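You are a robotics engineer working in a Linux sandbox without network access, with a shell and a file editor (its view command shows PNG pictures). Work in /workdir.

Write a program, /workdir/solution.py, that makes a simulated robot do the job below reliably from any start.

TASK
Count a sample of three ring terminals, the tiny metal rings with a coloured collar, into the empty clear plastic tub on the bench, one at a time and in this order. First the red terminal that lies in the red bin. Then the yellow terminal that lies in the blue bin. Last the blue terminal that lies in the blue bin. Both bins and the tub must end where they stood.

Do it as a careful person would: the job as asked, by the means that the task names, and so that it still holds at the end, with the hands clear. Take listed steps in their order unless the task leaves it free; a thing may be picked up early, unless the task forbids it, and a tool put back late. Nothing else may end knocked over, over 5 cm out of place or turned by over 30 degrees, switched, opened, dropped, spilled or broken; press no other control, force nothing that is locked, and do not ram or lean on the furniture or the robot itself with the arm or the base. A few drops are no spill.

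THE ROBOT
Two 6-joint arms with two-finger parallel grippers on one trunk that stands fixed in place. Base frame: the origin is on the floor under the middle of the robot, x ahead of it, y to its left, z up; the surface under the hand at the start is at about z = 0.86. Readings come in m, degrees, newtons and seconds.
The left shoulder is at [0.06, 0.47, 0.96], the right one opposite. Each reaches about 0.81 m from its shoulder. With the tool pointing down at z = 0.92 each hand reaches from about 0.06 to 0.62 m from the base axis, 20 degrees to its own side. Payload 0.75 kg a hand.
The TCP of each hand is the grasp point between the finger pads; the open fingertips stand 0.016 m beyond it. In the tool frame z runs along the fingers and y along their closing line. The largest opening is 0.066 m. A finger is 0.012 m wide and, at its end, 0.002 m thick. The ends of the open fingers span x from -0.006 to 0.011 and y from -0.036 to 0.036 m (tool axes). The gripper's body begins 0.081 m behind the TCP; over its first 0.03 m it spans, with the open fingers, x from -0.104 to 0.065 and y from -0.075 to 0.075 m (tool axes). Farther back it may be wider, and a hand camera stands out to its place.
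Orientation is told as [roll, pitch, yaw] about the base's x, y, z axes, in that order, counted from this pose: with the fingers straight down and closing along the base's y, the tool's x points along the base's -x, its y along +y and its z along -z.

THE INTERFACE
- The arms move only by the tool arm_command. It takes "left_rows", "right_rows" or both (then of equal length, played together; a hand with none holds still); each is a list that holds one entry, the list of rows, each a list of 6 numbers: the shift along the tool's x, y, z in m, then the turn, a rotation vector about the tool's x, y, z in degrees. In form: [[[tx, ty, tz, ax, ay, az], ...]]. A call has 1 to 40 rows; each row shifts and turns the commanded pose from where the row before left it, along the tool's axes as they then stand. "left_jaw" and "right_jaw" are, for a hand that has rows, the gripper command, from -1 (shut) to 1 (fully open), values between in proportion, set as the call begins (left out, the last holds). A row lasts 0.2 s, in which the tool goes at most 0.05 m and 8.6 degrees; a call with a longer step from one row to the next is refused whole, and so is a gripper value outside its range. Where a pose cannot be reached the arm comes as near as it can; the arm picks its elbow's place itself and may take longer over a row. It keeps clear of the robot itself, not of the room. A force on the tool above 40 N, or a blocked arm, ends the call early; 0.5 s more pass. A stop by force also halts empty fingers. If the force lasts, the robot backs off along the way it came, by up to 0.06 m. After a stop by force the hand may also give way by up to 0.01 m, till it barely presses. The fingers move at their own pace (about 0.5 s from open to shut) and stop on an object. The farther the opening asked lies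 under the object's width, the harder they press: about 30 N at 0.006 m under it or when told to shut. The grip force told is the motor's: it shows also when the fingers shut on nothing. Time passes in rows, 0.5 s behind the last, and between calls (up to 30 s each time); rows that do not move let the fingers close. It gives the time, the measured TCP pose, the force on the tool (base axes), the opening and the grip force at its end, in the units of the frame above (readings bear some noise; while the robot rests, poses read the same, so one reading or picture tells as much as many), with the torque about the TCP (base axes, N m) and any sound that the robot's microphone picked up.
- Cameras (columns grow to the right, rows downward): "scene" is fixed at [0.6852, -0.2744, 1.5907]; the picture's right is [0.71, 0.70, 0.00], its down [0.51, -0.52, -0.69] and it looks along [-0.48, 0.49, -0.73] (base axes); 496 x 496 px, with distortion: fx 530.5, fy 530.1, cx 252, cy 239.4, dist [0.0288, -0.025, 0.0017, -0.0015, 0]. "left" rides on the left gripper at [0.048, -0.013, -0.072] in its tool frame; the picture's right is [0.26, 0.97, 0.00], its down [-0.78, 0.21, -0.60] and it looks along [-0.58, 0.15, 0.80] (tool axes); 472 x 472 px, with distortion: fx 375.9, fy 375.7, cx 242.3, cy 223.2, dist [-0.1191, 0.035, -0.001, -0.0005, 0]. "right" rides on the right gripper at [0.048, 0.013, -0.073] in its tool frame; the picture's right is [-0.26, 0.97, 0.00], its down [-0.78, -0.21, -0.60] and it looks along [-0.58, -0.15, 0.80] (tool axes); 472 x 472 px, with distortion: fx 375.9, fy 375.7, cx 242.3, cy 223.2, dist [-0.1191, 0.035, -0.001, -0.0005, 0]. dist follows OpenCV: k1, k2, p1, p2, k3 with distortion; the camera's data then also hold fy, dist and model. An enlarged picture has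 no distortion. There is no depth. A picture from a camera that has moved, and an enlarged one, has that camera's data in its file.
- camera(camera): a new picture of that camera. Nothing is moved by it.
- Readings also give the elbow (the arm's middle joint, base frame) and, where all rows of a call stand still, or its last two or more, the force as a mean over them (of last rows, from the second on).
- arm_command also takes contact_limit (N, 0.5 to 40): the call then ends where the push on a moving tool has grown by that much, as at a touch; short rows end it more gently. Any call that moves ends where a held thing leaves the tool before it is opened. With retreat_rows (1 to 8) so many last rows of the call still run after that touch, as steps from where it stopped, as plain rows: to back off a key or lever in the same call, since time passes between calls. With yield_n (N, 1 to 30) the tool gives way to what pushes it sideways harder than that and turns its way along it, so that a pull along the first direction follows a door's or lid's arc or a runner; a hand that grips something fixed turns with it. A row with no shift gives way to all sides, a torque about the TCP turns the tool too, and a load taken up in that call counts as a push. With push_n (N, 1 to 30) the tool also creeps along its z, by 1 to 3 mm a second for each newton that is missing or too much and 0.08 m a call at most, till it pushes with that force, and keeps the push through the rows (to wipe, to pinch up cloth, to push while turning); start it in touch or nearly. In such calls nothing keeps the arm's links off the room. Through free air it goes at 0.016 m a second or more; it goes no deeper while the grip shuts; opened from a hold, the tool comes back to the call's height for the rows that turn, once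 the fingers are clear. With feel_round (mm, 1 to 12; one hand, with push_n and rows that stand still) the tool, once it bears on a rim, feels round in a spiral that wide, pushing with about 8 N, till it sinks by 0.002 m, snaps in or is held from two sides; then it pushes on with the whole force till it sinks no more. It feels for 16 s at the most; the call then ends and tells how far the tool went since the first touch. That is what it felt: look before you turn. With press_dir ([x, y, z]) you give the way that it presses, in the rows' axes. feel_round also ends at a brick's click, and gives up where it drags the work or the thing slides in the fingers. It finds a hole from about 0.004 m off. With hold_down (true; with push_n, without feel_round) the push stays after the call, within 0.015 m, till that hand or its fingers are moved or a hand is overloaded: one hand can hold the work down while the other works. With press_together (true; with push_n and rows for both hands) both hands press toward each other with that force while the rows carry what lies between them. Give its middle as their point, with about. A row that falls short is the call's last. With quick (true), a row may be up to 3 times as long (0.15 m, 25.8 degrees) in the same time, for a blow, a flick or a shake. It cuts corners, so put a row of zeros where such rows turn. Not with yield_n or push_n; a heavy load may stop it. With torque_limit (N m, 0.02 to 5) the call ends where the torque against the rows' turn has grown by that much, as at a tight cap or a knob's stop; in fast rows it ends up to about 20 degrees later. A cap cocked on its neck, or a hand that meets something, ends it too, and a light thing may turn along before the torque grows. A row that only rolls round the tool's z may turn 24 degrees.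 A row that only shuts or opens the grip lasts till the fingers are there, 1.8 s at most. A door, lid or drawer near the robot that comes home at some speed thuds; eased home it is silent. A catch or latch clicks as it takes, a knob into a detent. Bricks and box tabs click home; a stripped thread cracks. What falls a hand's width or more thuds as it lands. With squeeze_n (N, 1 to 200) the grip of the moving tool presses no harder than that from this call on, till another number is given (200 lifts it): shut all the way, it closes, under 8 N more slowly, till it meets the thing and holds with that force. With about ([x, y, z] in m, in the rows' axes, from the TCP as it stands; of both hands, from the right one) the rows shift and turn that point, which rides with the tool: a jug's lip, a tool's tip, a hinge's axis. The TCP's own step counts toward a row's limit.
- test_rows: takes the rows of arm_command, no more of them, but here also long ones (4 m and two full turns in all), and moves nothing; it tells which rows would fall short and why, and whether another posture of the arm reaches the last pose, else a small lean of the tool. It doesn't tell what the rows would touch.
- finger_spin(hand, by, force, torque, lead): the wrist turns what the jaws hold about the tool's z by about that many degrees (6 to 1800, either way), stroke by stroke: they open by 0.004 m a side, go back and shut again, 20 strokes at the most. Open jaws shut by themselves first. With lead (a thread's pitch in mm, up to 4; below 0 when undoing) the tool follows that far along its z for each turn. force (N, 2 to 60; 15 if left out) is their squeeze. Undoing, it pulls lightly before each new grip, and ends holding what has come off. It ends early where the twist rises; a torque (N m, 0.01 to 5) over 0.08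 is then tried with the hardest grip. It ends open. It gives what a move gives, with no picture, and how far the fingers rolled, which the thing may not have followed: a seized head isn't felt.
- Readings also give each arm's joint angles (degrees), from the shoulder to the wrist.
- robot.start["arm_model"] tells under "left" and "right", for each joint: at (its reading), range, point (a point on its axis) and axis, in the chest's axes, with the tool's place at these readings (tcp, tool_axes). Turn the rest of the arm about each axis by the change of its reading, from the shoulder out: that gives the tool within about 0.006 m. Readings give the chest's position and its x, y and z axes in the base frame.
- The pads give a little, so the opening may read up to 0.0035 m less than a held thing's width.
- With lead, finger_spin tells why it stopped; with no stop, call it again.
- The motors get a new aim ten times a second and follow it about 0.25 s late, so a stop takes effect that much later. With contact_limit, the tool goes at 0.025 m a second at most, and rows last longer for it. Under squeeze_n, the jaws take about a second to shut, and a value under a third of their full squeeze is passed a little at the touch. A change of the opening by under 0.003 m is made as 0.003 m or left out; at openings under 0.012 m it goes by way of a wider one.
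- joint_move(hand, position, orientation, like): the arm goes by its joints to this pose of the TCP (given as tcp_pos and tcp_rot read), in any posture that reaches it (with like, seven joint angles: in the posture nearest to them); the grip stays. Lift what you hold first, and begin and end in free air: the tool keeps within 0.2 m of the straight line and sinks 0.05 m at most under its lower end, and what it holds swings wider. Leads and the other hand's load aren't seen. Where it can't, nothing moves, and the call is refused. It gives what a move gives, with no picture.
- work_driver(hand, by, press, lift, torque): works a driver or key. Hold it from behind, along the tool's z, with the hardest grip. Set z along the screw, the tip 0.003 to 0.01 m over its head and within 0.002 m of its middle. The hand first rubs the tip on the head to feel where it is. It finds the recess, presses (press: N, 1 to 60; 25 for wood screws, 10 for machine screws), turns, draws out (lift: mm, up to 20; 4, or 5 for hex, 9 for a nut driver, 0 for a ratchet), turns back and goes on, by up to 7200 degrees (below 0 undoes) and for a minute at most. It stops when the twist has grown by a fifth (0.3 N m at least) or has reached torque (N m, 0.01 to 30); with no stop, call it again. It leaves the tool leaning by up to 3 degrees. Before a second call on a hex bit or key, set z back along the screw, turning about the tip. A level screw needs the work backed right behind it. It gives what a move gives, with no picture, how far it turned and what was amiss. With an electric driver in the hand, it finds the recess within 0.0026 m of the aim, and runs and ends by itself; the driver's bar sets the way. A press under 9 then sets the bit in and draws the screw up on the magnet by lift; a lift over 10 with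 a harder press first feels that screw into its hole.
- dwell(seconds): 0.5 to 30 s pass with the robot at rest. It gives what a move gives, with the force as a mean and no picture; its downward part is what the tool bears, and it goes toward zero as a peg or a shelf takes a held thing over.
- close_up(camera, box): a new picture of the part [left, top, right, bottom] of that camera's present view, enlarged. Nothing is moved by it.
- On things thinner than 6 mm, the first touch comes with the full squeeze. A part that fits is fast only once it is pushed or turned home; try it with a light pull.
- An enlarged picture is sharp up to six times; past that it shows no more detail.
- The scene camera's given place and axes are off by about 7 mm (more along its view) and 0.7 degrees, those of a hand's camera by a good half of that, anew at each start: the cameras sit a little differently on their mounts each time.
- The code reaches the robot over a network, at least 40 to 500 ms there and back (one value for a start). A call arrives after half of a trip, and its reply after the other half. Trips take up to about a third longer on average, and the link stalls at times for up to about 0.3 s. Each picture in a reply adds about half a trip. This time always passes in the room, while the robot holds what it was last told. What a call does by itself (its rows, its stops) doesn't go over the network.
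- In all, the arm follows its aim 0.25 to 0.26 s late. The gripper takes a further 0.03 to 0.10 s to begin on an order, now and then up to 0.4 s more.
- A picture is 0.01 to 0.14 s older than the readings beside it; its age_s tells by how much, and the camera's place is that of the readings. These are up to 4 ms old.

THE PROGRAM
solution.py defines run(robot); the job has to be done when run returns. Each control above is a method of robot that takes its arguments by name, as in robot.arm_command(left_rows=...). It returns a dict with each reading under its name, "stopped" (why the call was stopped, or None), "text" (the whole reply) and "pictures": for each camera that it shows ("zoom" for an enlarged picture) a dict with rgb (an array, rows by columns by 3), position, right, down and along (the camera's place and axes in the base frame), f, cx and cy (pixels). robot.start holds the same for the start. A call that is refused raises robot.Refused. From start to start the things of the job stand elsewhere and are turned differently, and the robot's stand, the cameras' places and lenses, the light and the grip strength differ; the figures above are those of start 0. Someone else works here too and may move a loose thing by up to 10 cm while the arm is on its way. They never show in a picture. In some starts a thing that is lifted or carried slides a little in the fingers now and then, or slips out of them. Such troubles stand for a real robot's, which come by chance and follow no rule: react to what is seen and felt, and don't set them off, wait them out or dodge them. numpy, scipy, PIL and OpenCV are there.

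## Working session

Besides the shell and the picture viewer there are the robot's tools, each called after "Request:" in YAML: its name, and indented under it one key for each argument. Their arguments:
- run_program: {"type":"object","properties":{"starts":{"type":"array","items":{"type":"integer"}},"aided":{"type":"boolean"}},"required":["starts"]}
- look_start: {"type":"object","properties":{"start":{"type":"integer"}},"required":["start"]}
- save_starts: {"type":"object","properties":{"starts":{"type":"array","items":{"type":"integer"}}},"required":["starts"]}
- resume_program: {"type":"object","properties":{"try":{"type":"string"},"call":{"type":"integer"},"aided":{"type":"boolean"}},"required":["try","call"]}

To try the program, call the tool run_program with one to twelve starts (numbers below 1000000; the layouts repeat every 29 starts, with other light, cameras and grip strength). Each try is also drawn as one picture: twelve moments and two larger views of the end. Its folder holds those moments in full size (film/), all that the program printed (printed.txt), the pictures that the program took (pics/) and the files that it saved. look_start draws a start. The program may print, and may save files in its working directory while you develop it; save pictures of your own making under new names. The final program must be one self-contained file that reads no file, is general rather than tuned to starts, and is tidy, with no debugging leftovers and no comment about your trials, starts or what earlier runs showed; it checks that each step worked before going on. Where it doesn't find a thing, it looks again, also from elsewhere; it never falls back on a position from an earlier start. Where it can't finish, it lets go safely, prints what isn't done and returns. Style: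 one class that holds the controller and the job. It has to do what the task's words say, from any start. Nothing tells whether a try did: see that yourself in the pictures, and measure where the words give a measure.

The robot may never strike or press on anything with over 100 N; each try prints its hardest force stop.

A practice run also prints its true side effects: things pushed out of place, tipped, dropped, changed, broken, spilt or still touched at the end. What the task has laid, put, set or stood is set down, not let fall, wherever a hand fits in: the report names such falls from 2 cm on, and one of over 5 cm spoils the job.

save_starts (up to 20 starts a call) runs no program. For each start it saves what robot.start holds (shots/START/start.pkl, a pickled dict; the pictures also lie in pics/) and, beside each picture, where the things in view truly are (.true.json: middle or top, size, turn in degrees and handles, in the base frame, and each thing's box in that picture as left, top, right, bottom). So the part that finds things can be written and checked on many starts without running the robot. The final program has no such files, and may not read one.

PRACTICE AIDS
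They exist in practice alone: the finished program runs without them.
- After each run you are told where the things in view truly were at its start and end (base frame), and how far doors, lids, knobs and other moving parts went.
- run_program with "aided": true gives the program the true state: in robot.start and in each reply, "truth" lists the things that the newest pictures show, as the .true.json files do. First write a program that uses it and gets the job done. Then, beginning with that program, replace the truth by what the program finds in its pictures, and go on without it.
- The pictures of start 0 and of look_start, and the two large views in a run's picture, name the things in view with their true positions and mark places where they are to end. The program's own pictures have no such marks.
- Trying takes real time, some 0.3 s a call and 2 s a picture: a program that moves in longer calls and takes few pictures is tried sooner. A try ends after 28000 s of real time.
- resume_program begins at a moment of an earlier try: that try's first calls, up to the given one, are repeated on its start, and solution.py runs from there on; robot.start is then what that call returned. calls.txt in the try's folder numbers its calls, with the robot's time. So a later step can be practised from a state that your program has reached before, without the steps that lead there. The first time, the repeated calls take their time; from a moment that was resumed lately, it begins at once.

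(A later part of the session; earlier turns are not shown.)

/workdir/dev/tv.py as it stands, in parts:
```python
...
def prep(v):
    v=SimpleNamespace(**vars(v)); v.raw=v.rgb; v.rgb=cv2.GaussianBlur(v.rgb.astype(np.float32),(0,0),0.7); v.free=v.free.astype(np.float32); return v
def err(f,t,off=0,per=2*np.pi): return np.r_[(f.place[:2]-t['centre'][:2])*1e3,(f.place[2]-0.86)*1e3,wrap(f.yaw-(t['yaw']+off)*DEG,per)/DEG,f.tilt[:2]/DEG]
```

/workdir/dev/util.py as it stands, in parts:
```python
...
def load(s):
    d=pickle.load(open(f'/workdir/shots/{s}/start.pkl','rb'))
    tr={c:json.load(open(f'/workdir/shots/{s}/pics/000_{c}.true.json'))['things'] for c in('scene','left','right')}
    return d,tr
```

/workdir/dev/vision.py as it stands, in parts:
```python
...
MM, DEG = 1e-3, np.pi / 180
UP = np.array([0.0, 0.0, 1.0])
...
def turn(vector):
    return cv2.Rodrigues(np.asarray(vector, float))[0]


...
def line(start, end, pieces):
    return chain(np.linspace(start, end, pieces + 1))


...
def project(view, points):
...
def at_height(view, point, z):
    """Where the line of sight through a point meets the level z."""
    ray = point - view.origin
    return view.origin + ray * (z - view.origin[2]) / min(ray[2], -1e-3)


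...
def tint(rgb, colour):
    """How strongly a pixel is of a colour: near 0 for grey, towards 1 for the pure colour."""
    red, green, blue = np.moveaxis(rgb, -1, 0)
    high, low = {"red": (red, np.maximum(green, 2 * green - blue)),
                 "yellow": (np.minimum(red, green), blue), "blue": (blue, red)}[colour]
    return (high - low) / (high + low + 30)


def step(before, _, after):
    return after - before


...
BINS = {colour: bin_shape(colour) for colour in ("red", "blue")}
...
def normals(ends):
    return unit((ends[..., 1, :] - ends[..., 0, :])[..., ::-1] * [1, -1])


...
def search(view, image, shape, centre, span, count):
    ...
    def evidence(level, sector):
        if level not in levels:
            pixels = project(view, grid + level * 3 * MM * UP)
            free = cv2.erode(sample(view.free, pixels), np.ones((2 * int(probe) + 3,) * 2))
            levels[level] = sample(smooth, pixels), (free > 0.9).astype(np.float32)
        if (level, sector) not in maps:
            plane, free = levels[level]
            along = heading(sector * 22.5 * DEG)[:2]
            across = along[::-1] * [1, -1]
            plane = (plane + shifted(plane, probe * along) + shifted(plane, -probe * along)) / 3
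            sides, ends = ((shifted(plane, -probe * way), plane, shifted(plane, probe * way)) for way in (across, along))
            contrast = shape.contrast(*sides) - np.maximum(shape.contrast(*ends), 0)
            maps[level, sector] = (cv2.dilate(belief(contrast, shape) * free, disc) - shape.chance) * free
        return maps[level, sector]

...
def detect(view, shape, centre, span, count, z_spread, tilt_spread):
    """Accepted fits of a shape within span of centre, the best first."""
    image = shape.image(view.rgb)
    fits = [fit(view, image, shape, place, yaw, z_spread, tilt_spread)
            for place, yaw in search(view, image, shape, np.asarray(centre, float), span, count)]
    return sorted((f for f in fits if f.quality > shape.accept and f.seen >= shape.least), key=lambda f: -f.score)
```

```bash
cd /workdir; cat dev/tv.py dev/t_tub.py dev/ds.py dev/base.py dev/p5.py
```

```text
import pickle,time,sys
from vision import *
np.set_printoptions(precision=1,suppress=True,linewidth=200)
D=pickle.load(open('ds.pkl','rb'))
def prep(v):
    v=SimpleNamespace(**vars(v)); v.raw=v.rgb; v.rgb=cv2.GaussianBlur(v.rgb.astype(np.float32),(0,0),0.7); v.free=v.free.astype(np.float32); return v
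def err(f,t,off=0,per=2*np.pi): return np.r_[(f.place[:2]-t['centre'][:2])*1e3,(f.place[2]-0.86)*1e3,wrap(f.yaw-(t['yaw']+off)*DEG,per)/DEG,f.tilt[:2]/DEG]
from tv import *
for s,tag,cam,v,tr in D:
    if not((tag=='start' and cam=='scene') or tag.endswith(('tub_open','tub_end','tub_held'))): continue
    if tag.startswith('003') and s in(4,8) and cam=='right' and 'open' not in tag: continue
    t=[t for t in tr if 'tub' in t['name']]
    if not t: continue
    t=t[0]; v=prep(v); t0=time.time()
    if cam=='scene': F=detect(v,TUB,[0.35,0.03,0.86],[0.22,0.4],6,0.012,0.7*DEG)
    else: F=detect(v,TUB,[*t['centre'][:2],0.86],0.13,6,0.004,3*DEG)
    if not F: print(s,tag,cam,'NONE'); continue
    f=F[0]
    if cam=='scene': f.place=at_height(v,f.place@np.eye(3) if 0 else (f.place-v.pivot)@turn(f.tilt)+v.pivot,0.86)
    o=[g for g in F if np.linalg.norm(g.place-F[0].place)>0.03 and cam!='scene']
    print(s,tag[3:],cam[0],err(f,t,0,np.pi),'q%.2f n%d s%.0f'%(f.quality,f.seen,f.score),'alt %.0f'%o[0].score if o else '','%.1fs'%(time.time()-t0) if s==0 else '')
from util import *
from core import *
import glob,os
np.set_printoptions(precision=2,suppress=True,linewidth=200)
def fing(w):
    out=[]
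    for s in(1,-1):
        f=lambda x,y,z:np.array([x,s*(w*500+y),z])/1000
        for a,b,n in((f(13.3,12.4,-8),f(8.8,3.0,14),8),(f(7,0,16),f(0.2,0,16),3),(f(-1.9,.2,14),f(-9.85,2.4,-8),8)):
            P=np.linspace(a,b,n+1); sg=np.stack([P[:-1],P[1:]],1); out.append(sg if s>0 else sg[:,::-1])
    return np.concatenate(out)
def calib(p,st,h):
    v=mkview(p); R=rpy(st[h+'_tcp_rot']); v.origin=R.T@(v.origin-st[h+'_tcp_pos']); v.axes=R.T@v.axes
    im=np.log(cv2.GaussianBlur(p['rgb'].astype(np.float32),(0,0),0.8).max(2)+30)
    seg=fing(st[h+'_gripper_width']); G=np.stack(np.meshgrid(*[np.arange(-15,16,1.5)/1000]*3),-1).reshape(-1,3)
    e=project(v,seg[None,::2]-G[:,None,None]); al=e[:,:,1]-e[:,:,0]; n=al[...,::-1]*[1,-1]/np.linalg.norm(al,axis=-1,keepdims=True); m=e.mean(2)
    sc=np.clip(sample(im,m-6*n)-sample(im,m+6*n),-.5,.5).mean(1); x=np.r_[G[sc.argmax()]*1000,0,0,0]
    px=lambda x:project(v,(seg-v.origin)@turn(np.radians(x[3:]))+v.origin-x[:3]/1000)
    for reach in(10,5,3):
        m=match(v,im,px(x),step_c,1.5,reach,0.2)
        f=least_squares(lambda x:np.r_[((px(x).mean(1)-m[0])*m[1]).sum(1)*np.sqrt(m[2])/max(reach/6,0.3),x/[5,5,5,.5,.5,.5]],x,loss='soft_l1'); x=f.x
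    return x
FING=np.array([[16,-1.3,8.4,0,2.2],[-8,-10,13.5,2.4,12.5],[-25,-17,21,4,21],[-40,-23,27,5.5,26],[-52,-25,30,7,27],[-72,-19,20,7,27]])/1000
def handview(p,st,h,cal):
    v=mkview(p); R=rpy(st[h+'_tcp_rot']); t=np.array(st[h+'_tcp_pos'])
    v.origin=v.origin+R@cal[:3]/1000; v.axes=turn(R@np.radians(cal[3:]))@v.axes; v.pivot=t+R@[0.0035,0,0.016]; v.tool=R
    w=st[h+'_gripper_width']
    for s in(1,-1):
        P=np.array([[x,s*(w/2+y),z] for z,x0,x1,y0,y1 in FING for x in(x0,x1) for y in(y0,y1)])
        hull=cv2.convexHull(project(v,t+P@R.T).astype(np.int32)); cv2.fillConvexPoly(v.free,hull,0); cv2.polylines(v.free,[hull],True,0,5)
    return v
def sceneview(p):
    v=mkview(p); v.pivot=v.origin.copy(); return v
def dataset():
    if os.path.exists('ds.pkl'): return pickle.load(open('ds.pkl','rb'))
    out=[]
    for s in range(20):
        d,tr=load(s); truth=sum(tr.values(),[]); cal={h:calib(d['pictures'][h],d,h) for h in('left','right')}
        out.append((s,'start','scene',sceneview(d['pictures']['scene']),truth))
        for h in cal: out.append((s,'start',h,handview(d['pictures'][h],d,h,cal[h]),truth))
        for f in glob.glob(f'../runs/00[2356]_start{s}/log.pkl'):
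            L=pickle.load(open(f,'rb')); st=None; cam=None
            for t,r in L[1:]:
                if 'left_tcp_pos' in r: st=r
                for c,p in r.get('pictures',{}).items():
                    if c!='zoom': cam=c
                    if t in('dn','up') and '005' not in f: continue
                    out.append((s,f[8:11]+t,cam,sceneview(p) if cam=='scene' else handview(p,st,cam,cal[cam]),r.get('truth') or []))
    for o in out: o[3].free=o[3].free.astype(np.uint8)
    pickle.dump(out,open('ds.pkl','wb')); return out
def posed(v,x,P):
    """x: x y yaw z tx ty"""
    W=P@turn([0,0,x[2]]).T+[x[0],x[1],x[3]]
    return (W-v.pivot)@turn([x[4],x[5],0])+v.pivot
import numpy as np, pickle, cv2
from scipy.spatial.transform import Rotation as Rot
R0=np.diag([-1.,1,-1])
def rpy(a): return Rot.from_euler('xyz',a,degrees=True).as_matrix()@R0
class Dev:
    def __init__(s,robot):
        s.r=robot; s.last=robot.start; s.log=[('start',robot.start)]
        s.cmd={h:s.pose(h) for h in ('left','right')}
        s.truth={}
        s.note(robot.start)
    def note(s,rep):
        for t in (rep.get('truth') or {}).get('things',[]) if isinstance(rep.get('truth'),dict) else (rep.get('truth') or []):
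            s.truth[(t['name'],round(t['centre'][1],2))]=t
    def pose(s,h): return np.array(s.last[h+'_tcp_pos']),rpy(s.last[h+'_tcp_rot'])
    def show(s,h,tag):
        l=s.last
        print(f"{tag:14s} t={l['t']:.1f} cmd={np.round(s.cmd[h][0],4)} pos={l[h+'_tcp_pos']} rot={l[h+'_tcp_rot']} F={l[h+'_force']} w={l[h+'_gripper_width']} ff={l[h+'_finger_force']} stop={l['stopped']} pics={list(l.get('pictures',{}))}")
    def go(s,h,p,R=None,step=0.03,tag='',still=0,**kw):
        p0,Ra=s.cmd[h]; R=Ra if R is None else R; p=np.array(p,float)
        rv=Rot.from_matrix(Ra.T@R).as_rotvec()
        n=int(max(1,np.ceil(np.linalg.norm(p-p0)/step),np.ceil(np.degrees(np.linalg.norm(rv))/7)))
        rows=[];Rc=Ra
        for i in range(n):
            rows.append([float(v) for v in list(Rc.T@(p-p0)/n)+list(np.degrees(rv/n))]); Rc=Rc@Rot.from_rotvec(rv/n).as_matrix()
        rows+=[[0.]*6]*still
        if 'jaw' in kw: kw[h+'_jaw']=kw.pop('jaw')
        s.last=s.r.arm_command(**{h+'_rows':[rows]},**kw); s.cmd[h]=(p,R); s.show(h,tag); s.log.append((tag,s.last)); s.note(s.last)
    def pic(s,c,tag=''):
        rep=s.r.camera(camera=c); s.log.append((tag,rep)); return rep['pictures'][c]
    def save(s): pickle.dump(s.log,open('log.pkl','wb'))
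def run(robot):
    d=Dev(robot); d.show=lambda *a:None
    tr={t['name']:np.array(t['centre']) for t in robot.start['truth']}
    def state(): d.log[-1][1]['state']={k:v for k,v in d.last.items() if k not in('pictures','text')}
    def zoom(h,X,tag,half=70):
        p=d.pic(h,tag); state(); u=np.array([p['right'],p['down'],p['along']])@(X-p['position']); u=u[:2]/u[2]*p['f']+[p['cx'],p['cy']]
        u=np.clip(u,half,p['rgb'].shape[0]-1-half)
        d.log.append((tag+'_z',robot.close_up(camera=h,box=[int(u[0]-half),int(u[1]-half),int(u[0]+half),int(u[1]+half)]))); state()
    B=tr['blue COUNT bin']; T=tr['weighing tub']
    d.go('right',[0.22,-0.25,1.08],R0); zoom('right',B,'bin',130)
    d.go('left',[0.22,0.12,1.08],R0); zoom('left',T,'tub',110)
    d.go('left',[0.25,0.3,1.12],R0)
    d.go('right',[0.22,B[1],0.97],rpy([0,-20,0])); zoom('right',B,'bin2',200)
    d.go('right',[0.22,-0.3,1.12],R0)
    zoom('scene',B,'sbin',100); zoom('scene',T,'stub',70); zoom('scene',tr['red REJECTS bin'],'sred',100)
    d.save()
```

```bash
cd /workdir/dev; cat > t_bin.py <<'E'
from tv import *
for s,tag,cam,v,tr in D:
    if not((tag=='start' and cam=='scene') or tag.endswith(('bin_open',))): continue
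    v=prep(v); t0=time.time(); out=''
    for col in('red','blue'):
        t=[t for t in tr if col in t['name'] and 'bin' in t['name'] and ('COUNT' in t['name'] or 'REJ' in t['name'])]
        if not t: continue
        t=t[0]
        if cam=='scene': F=detect(v,BINS[col],[0.37,0.05,0.86],[0.25,0.45],4,0.012,0.7*DEG)
        else:
            if (col=='red')!=(cam=='left'): continue
            F=detect(v,BINS[col],[*t['centre'][:2],0.86],0.08,3,0.004,3*DEG)
        if not F: out+=' NONE'; continue
        f=F[0]
        if cam=='scene': f.place=at_height(v,(f.place-v.pivot)@turn(f.tilt)+v.pivot,0.86)
        out+=f" {col} {err(f,t,90)} q{f.quality:.2f} n{f.seen} s{f.score:.0f}"
    print(s,tag[3:],cam[0],out,'%.1fs'%(time.time()-t0) if s==0 else '')
E
python t_bin.py; python - <<'E'
import pickle,collections
D=pickle.load(open('/workdir/dev/ds.pkl','rb'))
print(collections.Counter((d[1],d[2]) for d in D))
print(D[0][4])
E
```

```text
0 rt s  NONE NONE 0.6s
0 bin_open r  NONE 0.1s
0 bin_open l  NONE 0.1s
1 rt s  NONE NONE 
1 bin_open l  NONE 
1 bin_open r  NONE 
1 bin_open r  blue [ -46.1    1.7    0.6 -179.5   -0.4   -0.9] q0.34 n35 s6 
2 rt s  NONE NONE 
2 bin_open l  NONE 
2 bin_open r  NONE 
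2 bin_open r  NONE 
3 rt s  NONE NONE 
3 bin_open l  NONE 
3 bin_open r  NONE 
3 bin_open r  NONE 
4 rt s  NONE NONE 
4 bin_open l  NONE 
4 bin_open r  NONE 
4 bin_open r  NONE 
5 rt s  NONE NONE 
5 bin_open l  NONE 
5 bin_open r  NONE 
5 bin_open r  NONE 
6 rt s  red [10.1 13.   0.  89.7  0.1  0.1] q0.31 n43 s7 NONE 
6 bin_open l  NONE 
6 bin_open r  NONE 
6 bin_open r  blue [110.2  26.1  -2.  -91.9   4.   -4.5] q0.34 n38 s5 
7 rt s  NONE NONE 
7 bin_open l  NONE 
7 bin_open r  NONE 
7 bin_open r  NONE 
8 rt s  NONE NONE 
8 bin_open l  NONE 
8 bin_open r  blue [ -35.1    4.7   -0.1 -177.5   -0.2   -0.3] q0.36 n24 s5 
8 bin_open r  NONE 
9 rt s  NONE NONE 
10 rt s  NONE NONE 
11 rt s  NONE NONE 
12 rt s  NONE NONE 
13 rt s  NONE NONE 
14 rt s  NONE NONE 
15 rt s  NONE NONE 
16 rt s  NONE NONE 
17 rt s  NONE NONE 
18 rt s  NONE NONE 
19 rt s  NONE NONE 
Counter({('start', 'scene'): 20, ('start', 'left'): 20, ('start', 'right'): 20, ('003bin_open', 'right'): 16, ('003term_0.97', 'right'): 16, ('003term_0.915', 'right'): 16, ('003term_low', 'right'): 16, ('003tub_held', 'right'): 16, ('003tub_held2', 'right'): 16, ('003released', 'right'): 16, ('005dn', 'right'): 12, ('005up', 'right'): 12, ('005dn', 'left'): 12, ('005up', 'left'): 12, ('003tub_open', 'left'): 8, ('003bin_open', 'left'): 8, ('003scene', 'scene'): 8, ('003term_0.97', 'left'): 8, ('003term_0.915', 'left'): 8, ('003term_low', 'left'): 8, ('003tub_held', 'left'): 8, ('003tub_held2', 'left'): 8, ('003released', 'left'): 8, ('003tub_open', 'right'): 8, ('003tub_end', 'right'): 8, ('002', 'scene'): 2, ('002open', 'right'): 1, ('002jaw0', 'right'): 1, ('002jaw-0.4', 'right'): 1, ('002jaw-0.7', 'right'): 1, ('002jaw-1', 'right'): 1, ('002jaw-0.3', 'right'): 1, ('002z1.0', 'right'): 1, ('002z0.95', 'right'): 1, ('002z0.92',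 'right'): 1, ('002z0.905', 'right'): 1, ('002dn3', 'right'): 1, ('002dn7', 'right'): 1, ('002dn11', 'right'): 1, ('002dn15', 'right'): 1, ('002shut', 'right'): 1, ('002lift', 'right'): 1, ('005bin_open', 'right'): 1, ('005h96', 'right'): 1, ('005h96_z', 'right'): 1, ('005h90', 'right'): 1, ('005h90_z', 'right'): 1, ('005h88', 'right'): 1, ('005h88_z', 'right'): 1, ('005side', 'right'): 1, ('005side_z', 'right'): 1, ('005bin_open', 'left'): 1, ('005h96', 'left'): 1, ('005h96_z', 'left'): 1, ('005h90', 'left'): 1, ('005h90_z', 'left'): 1, ('005h88', 'left'): 1, ('005h88_z', 'left'): 1, ('006bin', 'right'): 1, ('006bin_z', 'right'): 1, ('006tub', 'left'): 1, ('006tub_z', 'left'): 1, ('006bin2', 'right'): 1, ('006bin2_z', 'right'): 1, ('006sbin', 'scene'): 1, ('006sbin_z', 'scene'): 1, ('006stub', 'scene'): 1, ('006stub_z', 'scene'): 1, ('006sred', 'scene'): 1, ('006sred_z', 'scene'): 1})
[{'name': 'ring terminal', 'centre': [0.37, 0.32, 0.867], 'size': [0.012, 0.033, 0.007], 'yaw': -90.0, 'tilt': 0, 'foot_top_z': [0.864, 0.871], 'box': [357, 253, 373, 266]}, {'name': 'weighing tub', 'centre': [0.303, 0.108, 0.89], 'size': [0.162, 0.09, 0.061], 'yaw': -7.0, 'tilt': 0, 'foot_top_z': [0.86, 0.921], 'box': [213, 249, 305, 343]}, {'name': 'ring terminal', 'centre': [0.37, -0.14, 0.867], 'size': [0.012, 0.033, 0.007], 'yaw': -90.0, 'tilt': 0, 'foot_top_z': [0.864, 0.871], 'box': [159, 427, 178, 447]}, {'name': 'ring terminal', 'centre': [0.37, -0.1, 0.867], 'size': [0.012, 0.033, 0.007], 'yaw': -90.0, 'tilt': 0, 'foot_top_z': [0.864, 0.871], 'box': [181, 407, 200, 427]}, {'name': 'blue COUNT bin', 'centre': [0.37, -0.12, 0.905], 'size': [0.15, 0.19, 0.09], 'yaw': -90.0, 'tilt': 0, 'foot_top_z': [0.86, 0.95], 'handles': [[0.278, -0.12, 0.905]], 'box': [84, 323, 263, 498]}, {'name':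 'red REJECTS bin', 'centre': [0.37, 0.32, 0.905], 'size': [0.15, 0.19, 0.09], 'yaw': -90.0, 'tilt': 0, 'foot_top_z': [0.86, 0.95], 'handles': [[0.278, 0.32, 0.905]], 'box': [303, 183, 444, 312]}, {'name': 'sleeved busbar', 'centre': [0.535, -0.135, 0.869], 'size': [0.124, 0.022, 0.018], 'yaw': -92.0, 'tilt': 0, 'foot_top_z': [0.86, 0.877], 'box': [270, 485, 295, 497]}, {'name': 'press lever', 'centre': [0.618, 0.394, 1.14], 'handles': [[0.595, 0.394, 1.223]], 'moves': 'turns', 'axis': [0.0, -1.0, 0.0], 'pivot': [0.65, 0.394, 1.02], 'now': -0.0, 'shut_open': [0.0, 70.0]}, {'name': 'sleeved busbar', 'centre': [0.587, -0.135, 0.869], 'size': [0.124, 0.022, 0.018], 'yaw': -92.0, 'tilt': 0, 'foot_top_z': [0.86, 0.877]}, {'name': 'test splice', 'centre': [0.527, 0.4, 0.868], 'size': [0.124, 0.015, 0.015], 'yaw': -89.0, 'tilt': 0, 'foot_top_z': [0.86, 0.875], 'box': [445, 260, 487, 305]}, {'name': 'sleeved busbar', 'centre': [0.639, -0.135, 0.869], 'size': [0.124, 0.022, 0.018], 'yaw': -87.0, 'tilt': 0, 'foot_top_z': [0.86, 0.877]}, {'name': 'sponge', 'centre': [0.56, -0.31, 0.876], 'corners': [[0.599, -0.348, 0.863], [0.58, -0.26, 0.863], [0.521, -0.272, 0.863], [0.54, -0.36, 0.889]], 'top_z': 0.892}, {'name': 'ring terminal', 'centre': [0.37, 0.32, 0.867], 'size': [0.012, 0.033, 0.007], 'yaw': -90.0, 'tilt': 0, 'foot_top_z': [0.864, 0.871], 'box': [348, 157, 367, 186]}, {'name': 'weighing tub', 'centre': [0.303, 0.108, 0.89], 'size': [0.162, 0.09, 0.061], 'yaw': -7.0, 'tilt': 0, 'foot_top_z': [0.86, 0.921], 'box': [88, -37, 232, 159]}, {'name': 'ring terminal', 'centre': [0.37, -0.14, 0.867], 'size': [0.012, 0.033, 0.007], 'yaw': -90.0, 'tilt': 0, 'foot_top_z': [0.864, 0.871]}, {'name': 'ring terminal', 'centre': [0.37, -0.1, 0.867], 'size': [0.012, 0.033, 0.007], 'yaw': -90.0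, 'tilt': 0, 'foot_top_z': [0.864, 0.871]}, {'name': 'blue COUNT bin', 'centre': [0.37, -0.12, 0.905], 'size': [0.15, 0.19, 0.09], 'yaw': -90.0, 'tilt': 0, 'foot_top_z': [0.86, 0.95], 'handles': [[0.278, -0.12, 0.905]], 'box': [-17, -20, 27, 152]}, {'name': 'red REJECTS bin', 'centre': [0.37, 0.32, 0.905], 'size': [0.15, 0.19, 0.09], 'yaw': -90.0, 'tilt': 0, 'foot_top_z': [0.86, 0.95], 'handles': [[0.278, 0.32, 0.905]], 'box': [265, 65, 501, 302]}, {'name': 'sleeved busbar', 'centre': [0.535, -0.135, 0.869], 'size': [0.124, 0.022, 0.018], 'yaw': -92.0, 'tilt': 0, 'foot_top_z': [0.86, 0.877]}, {'name': 'press lever', 'centre': [0.618, 0.394, 1.14], 'handles': [[0.595, 0.394, 1.223]], 'moves': 'turns', 'axis': [0.0, -1.0, 0.0], 'pivot': [0.65, 0.394, 1.02], 'now': -0.0, 'shut_open': [0.0, 70.0], 'box': [330, 444, 361, 481]}, {'name': 'sleeved busbar', 'centre': [0.587, -0.135, 0.869], 'size': [0.124, 0.022, 0.018], 'yaw': -92.0, 'tilt': 0, 'foot_top_z': [0.86, 0.877]}, {'name': 'test splice', 'centre': [0.527, 0.4, 0.868], 'size': [0.124, 0.015, 0.015], 'yaw': -89.0, 'tilt': 0, 'foot_top_z': [0.86, 0.875], 'box': [321, 285, 413, 310]}, {'name': 'sleeved busbar', 'centre': [0.639, -0.135, 0.869], 'size': [0.124, 0.022, 0.018], 'yaw': -87.0, 'tilt': 0, 'foot_top_z': [0.86, 0.877]}, {'name': 'sponge', 'centre': [0.56, -0.31, 0.876], 'corners': [[0.599, -0.348, 0.863], [0.58, -0.26, 0.863], [0.521, -0.272, 0.863], [0.54, -0.36, 0.889]], 'top_z': 0.892}, {'name': 'ring terminal', 'centre': [0.37, 0.32, 0.867], 'size': [0.012, 0.033, 0.007], 'yaw': -90.0, 'tilt': 0, 'foot_top_z': [0.864, 0.871]}, {'name': 'weighing tub', 'centre': [0.303, 0.108, 0.89], 'size': [0.162, 0.09, 0.061], 'yaw': -7.0, 'tilt': 0, 'foot_top_z': [0.86, 0.921], 'box': [391, -33, 500, 128]}, {'name': 'ring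 terminal', 'centre': [0.37, -0.14, 0.867], 'size': [0.012, 0.033, 0.007], 'yaw': -90.0, 'tilt': 0, 'foot_top_z': [0.864, 0.871], 'box': [167, 150, 188, 183]}, {'name': 'ring terminal', 'centre': [0.37, -0.1, 0.867], 'size': [0.012, 0.033, 0.007], 'yaw': -90.0, 'tilt': 0, 'foot_top_z': [0.864, 0.871], 'box': [209, 139, 228, 172]}, {'name': 'blue COUNT bin', 'centre': [0.37, -0.12, 0.905], 'size': [0.15, 0.19, 0.09], 'yaw': -90.0, 'tilt': 0, 'foot_top_z': [0.86, 0.95], 'handles': [[0.278, -0.12, 0.905]], 'box': [34, 38, 307, 312]}, {'name': 'red REJECTS bin', 'centre': [0.37, 0.32, 0.905], 'size': [0.15, 0.19, 0.09], 'yaw': -90.0, 'tilt': 0, 'foot_top_z': [0.86, 0.95], 'handles': [[0.278, 0.32, 0.905]]}, {'name': 'sleeved busbar', 'centre': [0.535, -0.135, 0.869], 'size': [0.124, 0.022, 0.018], 'yaw': -92.0, 'tilt': 0, 'foot_top_z': [0.86, 0.877], 'box': [199, 290, 267, 306]}, {'name': 'press lever', 'centre': [0.618, 0.394, 1.14], 'handles': [[0.595, 0.394, 1.223]], 'moves': 'turns', 'axis': [0.0, -1.0, 0.0], 'pivot': [0.65, 0.394, 1.02], 'now': -0.0, 'shut_open': [0.0, 70.0]}, {'name': 'sleeved busbar', 'centre': [0.587, -0.135, 0.869], 'size': [0.124, 0.022, 0.018], 'yaw': -92.0, 'tilt': 0, 'foot_top_z': [0.86, 0.877], 'box': [194, 301, 293, 334]}, {'name': 'test splice', 'centre': [0.527, 0.4, 0.868], 'size': [0.124, 0.015, 0.015], 'yaw': -89.0, 'tilt': 0, 'foot_top_z': [0.86, 0.875]}, {'name': 'sleeved busbar', 'centre': [0.639, -0.135, 0.869], 'size': [0.124, 0.022, 0.018], 'yaw': -87.0, 'tilt': 0, 'foot_top_z': [0.86, 0.877], 'box': [207, 325, 300, 358]}, {'name': 'sponge', 'centre': [0.56, -0.31, 0.876], 'corners': [[0.599, -0.348, 0.863], [0.58, -0.26, 0.863], [0.521, -0.272, 0.863], [0.54, -0.36, 0.889]], 'top_z': 0.892, 'box': [86, 300, 151, 368]}]
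```

View /workdir/start0/pics/000_scene.png

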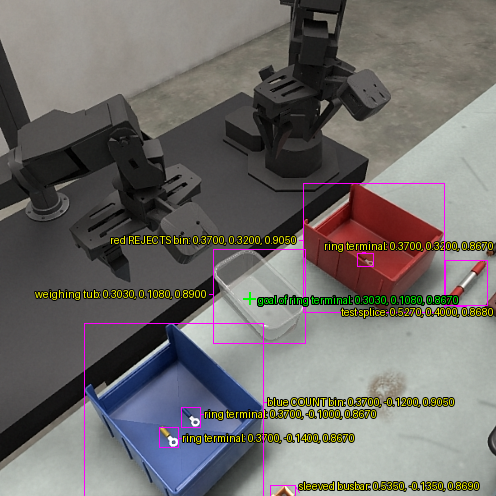

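```bash
cd /workdir/dev; sed -i 's/def step(before, _, after):\n    return after - before/X/' vision.py; python - <<'E'
s=open('vision.py').read()
s=s.replace("def step(before, _, after):\n    return after - before","def step(before, _, after):\n    return before - after")
open('vision.py','w').write(s)
E
python t_bin.py; grep -n "def step_c" -A3 core.py; grep -n "def match" -A14 core.py
```

```text
0 rt s  NONE NONE 0.5s
0 bin_open r  NONE 0.2s
0 bin_open l  NONE 0.1s
1 rt s  NONE NONE 
1 bin_open l  NONE 
1 bin_open r  NONE 
1 bin_open r  NONE 
2 rt s  NONE NONE 
2 bin_open l  NONE 
2 bin_open r  NONE 
2 bin_open r  NONE 
3 rt s  NONE NONE 
3 bin_open l  NONE 
3 bin_open r  NONE 
3 bin_open r  NONE 
4 rt s  NONE NONE 
4 bin_open l  NONE 
4 bin_open r  NONE 
4 bin_open r  NONE 
5 rt s  NONE NONE 
5 bin_open l  NONE 
5 bin_open r  NONE 
5 bin_open r  NONE 
6 rt s  NONE NONE 
6 bin_open l  NONE 
6 bin_open r  NONE 
6 bin_open r  NONE 
7 rt s  NONE NONE 
7 bin_open l  NONE 
7 bin_open r  NONE 
7 bin_open r  NONE 
8 rt s  NONE NONE 
8 bin_open l  NONE 
8 bin_open r  NONE 
8 bin_open r  NONE 
9 rt s  NONE NONE 
10 rt s  NONE NONE 
11 rt s  NONE NONE 
12 rt s  NONE NONE 
13 rt s  NONE NONE 
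14 rt s  NONE NONE 
15 rt s  NONE NONE 
16 rt s  NONE NONE 
17 rt s  NONE NONE 
18 rt s  NONE NONE 
19 rt s  NONE NONE 
28:def step_c(a,b,c): return a-c
29-def edge_c(a,b,c): return np.linalg.norm(a-c,axis=-1)
30-def ridge_c(a,b,c): return np.minimum(b-a,b-c)
31-def match(view,image,ends,contrast,probe,reach,strong):
31:def match(view,image,ends,contrast,probe,reach,strong):
32-    """ends Nx2x2 px"""
33-    along=ends[:,1]-ends[:,0]; normal=along[:,::-1]*[1,-1]/(np.linalg.norm(along,axis=1,keepdims=True)+1e-9)
34-    mid=ends.mean(1); steps=np.linspace(-1,1,int(np.clip(2*np.max(reach),6,30))*2+1)
35-    off=np.reshape(reach,(-1,1))*steps*np.ones((len(mid),1))
36-    base=mid[:,None,None]+off[...,None,None]*normal[:,None,None]+np.array([-.33,0,.33])[:,None]*along[:,None,None]
37-    d=(np.reshape(probe,(-1,1))*normal)[:,None,None]
38-    resp=contrast(*(sample(image,base+k*d).mean(2) for k in(-1,0,1)))
39-    ok=np.minimum(sample(view.free,base-d),sample(view.free,base+d)).min(2)>0.9
40-    resp=np.maximum(resp,0)*ok
41-    peak=np.zeros_like(ok); peak[:,1:-1]=(resp[:,1:-1]>=resp[:,:-2])&(resp[:,1:-1]>=resp[:,2:])&ok[:,2:]&ok[:,:-2]
42-    q=resp/(resp+strong)*peak*np.exp(-steps**2)
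43-    k=np.clip(q.argmax(1),1,len(steps)-2); i=np.arange(len(mid))
44-    a,b,c=resp[i,k-1],resp[i,k],resp[i,k+1]
45-    shift=off[i,k]+(off[:,1]-off[:,0])*np.clip(0.5*(c-a)/np.maximum(2*b-a-c,1e-6),-.5,.5)
```

```bash
cd /workdir/dev; cat > viz.py <<'E'
from tv import *
def draw(v,shape,place,yaw,tilt=(0,0,0),col=(0,255,0),img=None,sc=2):
    if img is None: img=cv2.resize(v.raw,None,fx=sc,fy=sc,interpolation=cv2.INTER_CUBIC)
    o=shape.outline((v.origin-place)@turn(yaw*UP))@turn(yaw*UP).T+place
    e=project(v,(o-v.pivot)@turn(tilt)+v.pivot); n=normals(e)
    for (a,b),k in zip(e,n):
        f=lambda p:tuple(int(round(x*16)) for x in (p+.5)*sc-.5)
        cv2.line(img,f(a),f(b),col,1,cv2.LINE_AA,4)
        if shape.contrast is step: cv2.line(img,f((a+b)/2),f((a+b)/2+3*k),(255,255,0),1,cv2.LINE_AA,4)
    return img
def save(n,ims,cols=2):
    h=max(i.shape[0] for i in ims); w=max(i.shape[1] for i in ims)
    ims=[cv2.copyMakeBorder(i,0,h-i.shape[0],0,w-i.shape[1],0) for i in ims]
    while len(ims)%cols: ims.append(ims[0]*0)
    cv2.imwrite(n,np.vstack([np.hstack(ims[i:i+cols]) for i in range(0,len(ims),cols)])[...,::-1])
E
cat > t2.py <<'E'
from viz import *
ims=[]
for s,tag,cam,v,tr in D:
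    if s==0 and ((tag=='start' and cam=='scene') or (tag.endswith('3bin_open') and cam=='left')):
        v=prep(v); img=None
        for t in tr:
            if 'bin' in t['name']: img=draw(v,BINS['red'],np.r_[t['centre'][:2],0.86],0,img=img,sc=1.5)
        ims.append(img)
save('../m.png',ims[:2])
E
python t2.py
```

```text
(no output)
```

View /workdir/m.png

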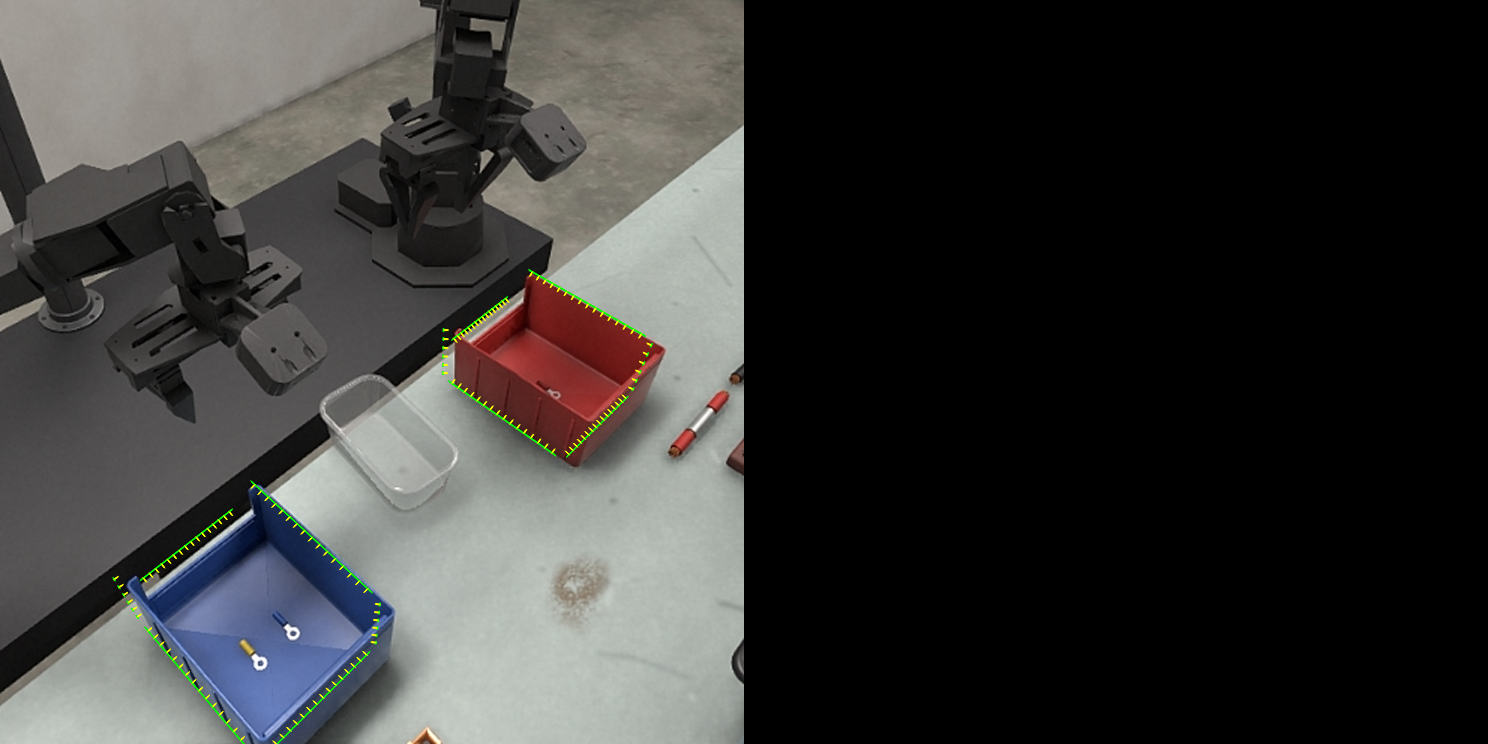

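```bash
cd /workdir/dev; python - <<'E'
s=open('vision.py').read()
s=s.replace("def step(before, _, after):\n    return before - after","def step(before, _, after):\n    return after - before")
s=s.replace("across = along[::-1] * [1, -1]","across = along[::-1] * [-1, 1]")
open('vision.py','w').write(s)
E
python t_bin.py
```

```text
0 rt s  red [18.9 -0.7  0.  -0.2  0.5  0.5] q0.45 n76 s22 blue [18.9  2.   0.  -0.2  0.5  0.7] q0.36 n69 s14 0.5s
0 bin_open r  blue [ 1.  -2.   0.5  1.7  1.7  2. ] q0.52 n54 s20 0.2s
0 bin_open l  red [ 7.   6.9 -2.6 -0.5 -6.1  2.2] q0.54 n69 s25 0.1s
1 rt s  red [-11.1  17.5  -0.   -0.5  -0.3  -0. ] q0.39 n76 s18 NONE 
1 bin_open l  red [-7.9 -0.3  1.3  1.8  2.2 -0.6] q0.58 n46 s19 
1 bin_open r  blue [-4.2  1.2  1.   0.8 -1.  -0.5] q0.52 n46 s17 
1 bin_open r  blue [-2.9  1.3  1.3  0.5 -0.8 -0.7] q0.51 n55 s20 
2 rt s  red [ -4.8  -1.    0.  179.9   0.   -0.2] q0.31 n76 s12 blue [-2.9 -0.1  0.  -0.5 -0.2  0.9] q0.37 n73 s15 
2 bin_open l  red [-6.4 -2.9 -0.8  2.9  2.9  0.6] q0.54 n45 s17 
2 bin_open r  blue [-8.   3.4  1.6  2.6 -2.7 -1.7] q0.53 n42 s15 
2 bin_open r  blue [-5.9  3.7  2.8  1.9 -2.5 -2.3] q0.55 n50 s19 
3 rt s  red [-4.7 12.8  0.  -0.7 -0.3 -0.2] q0.41 n76 s19 blue [-6.1 13.5 -0.  -0.   0.1 -0.1] q0.41 n76 s19 
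3 bin_open l  red [-2.3 -9.4  0.5 -6.6  0.2  2. ] q0.54 n51 s19 
3 bin_open r  blue [-5.   4.4 -0.2  3.3 -0.7  0.8] q0.50 n45 s16 
3 bin_open r  blue [-2.2  4.8  0.7  2.9 -0.6  0.4] q0.51 n54 s19 
4 rt s  red [-0.5 -8.1 -0.  -0.1  0.7 -0.1] q0.41 n76 s19 blue [-3.4 -2.9  0.  -0.3  0.7  0.6] q0.38 n75 s16 
4 bin_open l  red [-4.4 -0.9  1.  -0.6  0.6 -1.3] q0.59 n49 s21 
4 bin_open r  blue [  5.2  33.1   1.1 -92.3   2.5   1. ] q0.41 n38 s9 
4 bin_open r  NONE 
5 rt s  red [ 1.3  0.8  0.  -0.2 -0.2 -0. ] q0.45 n66 s20 blue [-1.4  4.9 -0.  -0.5  0.1 -0.4] q0.39 n76 s18 
5 bin_open l  red [-11.7  -7.5   1.5   0.1   3.8   0.4] q0.55 n44 s17 
5 bin_open r  blue [ 7.4 -3.   5.   2.4  3.7  1.4] q0.54 n40 s14 
5 bin_open r  blue [ 7.7 -1.9  3.9  2.9  3.2  2.5] q0.51 n55 s19 
6 rt s  red [   3.4   -1.7    0.  -179.8   -0.1    0.8] q0.50 n56 s19 blue [-1.2 -6.   0.  -0.7  0.1 -0.5] q0.42 n76 s20 
6 bin_open l  red [ 0.6  2.4 -0.5 -1.1 -2.   0.1] q0.56 n56 s23 
6 bin_open r  blue [ 1.4 -2.9  0.  -1.3 -1.   0.1] q0.41 n25 s7 
6 bin_open r  blue [-1.2  2.3 -2.5 -2.  -0.4  1.1] q0.53 n32 s12 
7 rt s  red [ 2.2 -0.8  0.   0.2  0.7  0.8] q0.44 n76 s20 blue [ 2.5 10.3  0.  -0.  -0.2  0.7] q0.40 n76 s18 
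7 bin_open l  red [-7.8 -0.2  0.7  1.1  2.6 -1.8] q0.57 n43 s18 
7 bin_open r  blue [-4.8  9.1  1.7  3.3 -0.9  2.1] q0.55 n47 s18 
7 bin_open r  blue [-2.1  9.1  2.6  3.2 -1.6  1.7] q0.55 n54 s21 
8 rt s  red [ 7.4  6.   0.  -0.7  0.2  0.8] q0.42 n76 s19 blue [ 6.7  5.4  0.  -0.3  0.5  0.2] q0.33 n76 s13 
8 bin_open l  red [ 3.   4.4  1.  -1.9 -1.7  0.3] q0.55 n53 s21 
8 bin_open r  blue [10.   6.5 -0.4  2.4 -0.1 -0.7] q0.51 n32 s12 
8 bin_open r  NONE 
9 rt s  red [-4.2 -0.7  0.  -0.2 -0.   0.5] q0.37 n76 s16 blue [-1.6  1.5  0.   0.2  0.8  0.1] q0.36 n76 s15 
10 rt s  red [-4.7 -5.   0.  -0.2  1.2  0.4] q0.43 n76 s20 blue [-8.1 -9.3  0.   0.1  0.4 -0.1] q0.38 n76 s17 
11 rt s  red [-1.8 -6.8  0.   0.3  0.8 -1.3] q0.42 n76 s19 blue [  0.5 -10.3   0.    0.4  -0.4  -1.1] q0.38 n76 s16 
12 rt s  NONE blue [11.1 -5.   0.   0.3  0.3  0.4] q0.40 n76 s19 
13 rt s  red [ 3.3 -3.2  0.   0.3  0.5  0.6] q0.39 n76 s18 blue [ 4.7 -6.5  0.   0.4  0.   0.6] q0.38 n76 s17 
14 rt s  red [-24.1  14.1   0.    0.8   0.1  -1.7] q0.43 n76 s18 blue [-23.    3.7   0.    0.   -0.4  -0.9] q0.38 n76 s16 
15 rt s  red [-4.6 -6.5  0.  -0.5  0.6  0.7] q0.38 n76 s17 blue [-8.5 -5.6  0.   0.1  0.1  0.4] q0.37 n76 s17 
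16 rt s  red [ 6.9 -8.5  0.  -0.5  0.5  0.6] q0.43 n76 s20 blue [ 3.8 -4.3  0.  -0.6  0.6  0.4] q0.32 n76 s12 
17 rt s  red [ 7.9 -0.6  0.   0.3 -0.3  0.6] q0.42 n76 s20 blue [11.9  4.6  0.   0.2 -0.6  0.1] q0.43 n76 s20 
18 rt s  red [ 4.9 -7.3  0.  -0.   0.3  0.8] q0.43 n76 s21 blue [5.3 2.  0.  0.4 0.  0.9] q0.40 n76 s18 
19 rt s  red [ 5.1  7.3  0.  -0.6  0.1 -1.5] q0.46 n76 s21 blue [-0.4  4.1  0.  -0.1  0.4 -1.8] q0.43 n76 s17 
```

```bash
cd /workdir/dev; cat > t2.py <<'E'
from viz import *
ims=[]
for s,tag,cam,v,tr in D:
    if (s in(1,12,2,16) and tag=='start' and cam=='scene') or (s==4 and tag.endswith('3bin_open') and cam=='right'):
        v=prep(v); 
        ims.append(v.raw)
        ims.append(np.clip(np.stack([tint(v.rgb,'red'),tint(v.rgb,'yellow'),tint(v.rgb,'blue')],-1)*500,0,255).astype(np.uint8))
save('../m.png',ims,4)
E
python t2.py
```

```text
(no output)
```

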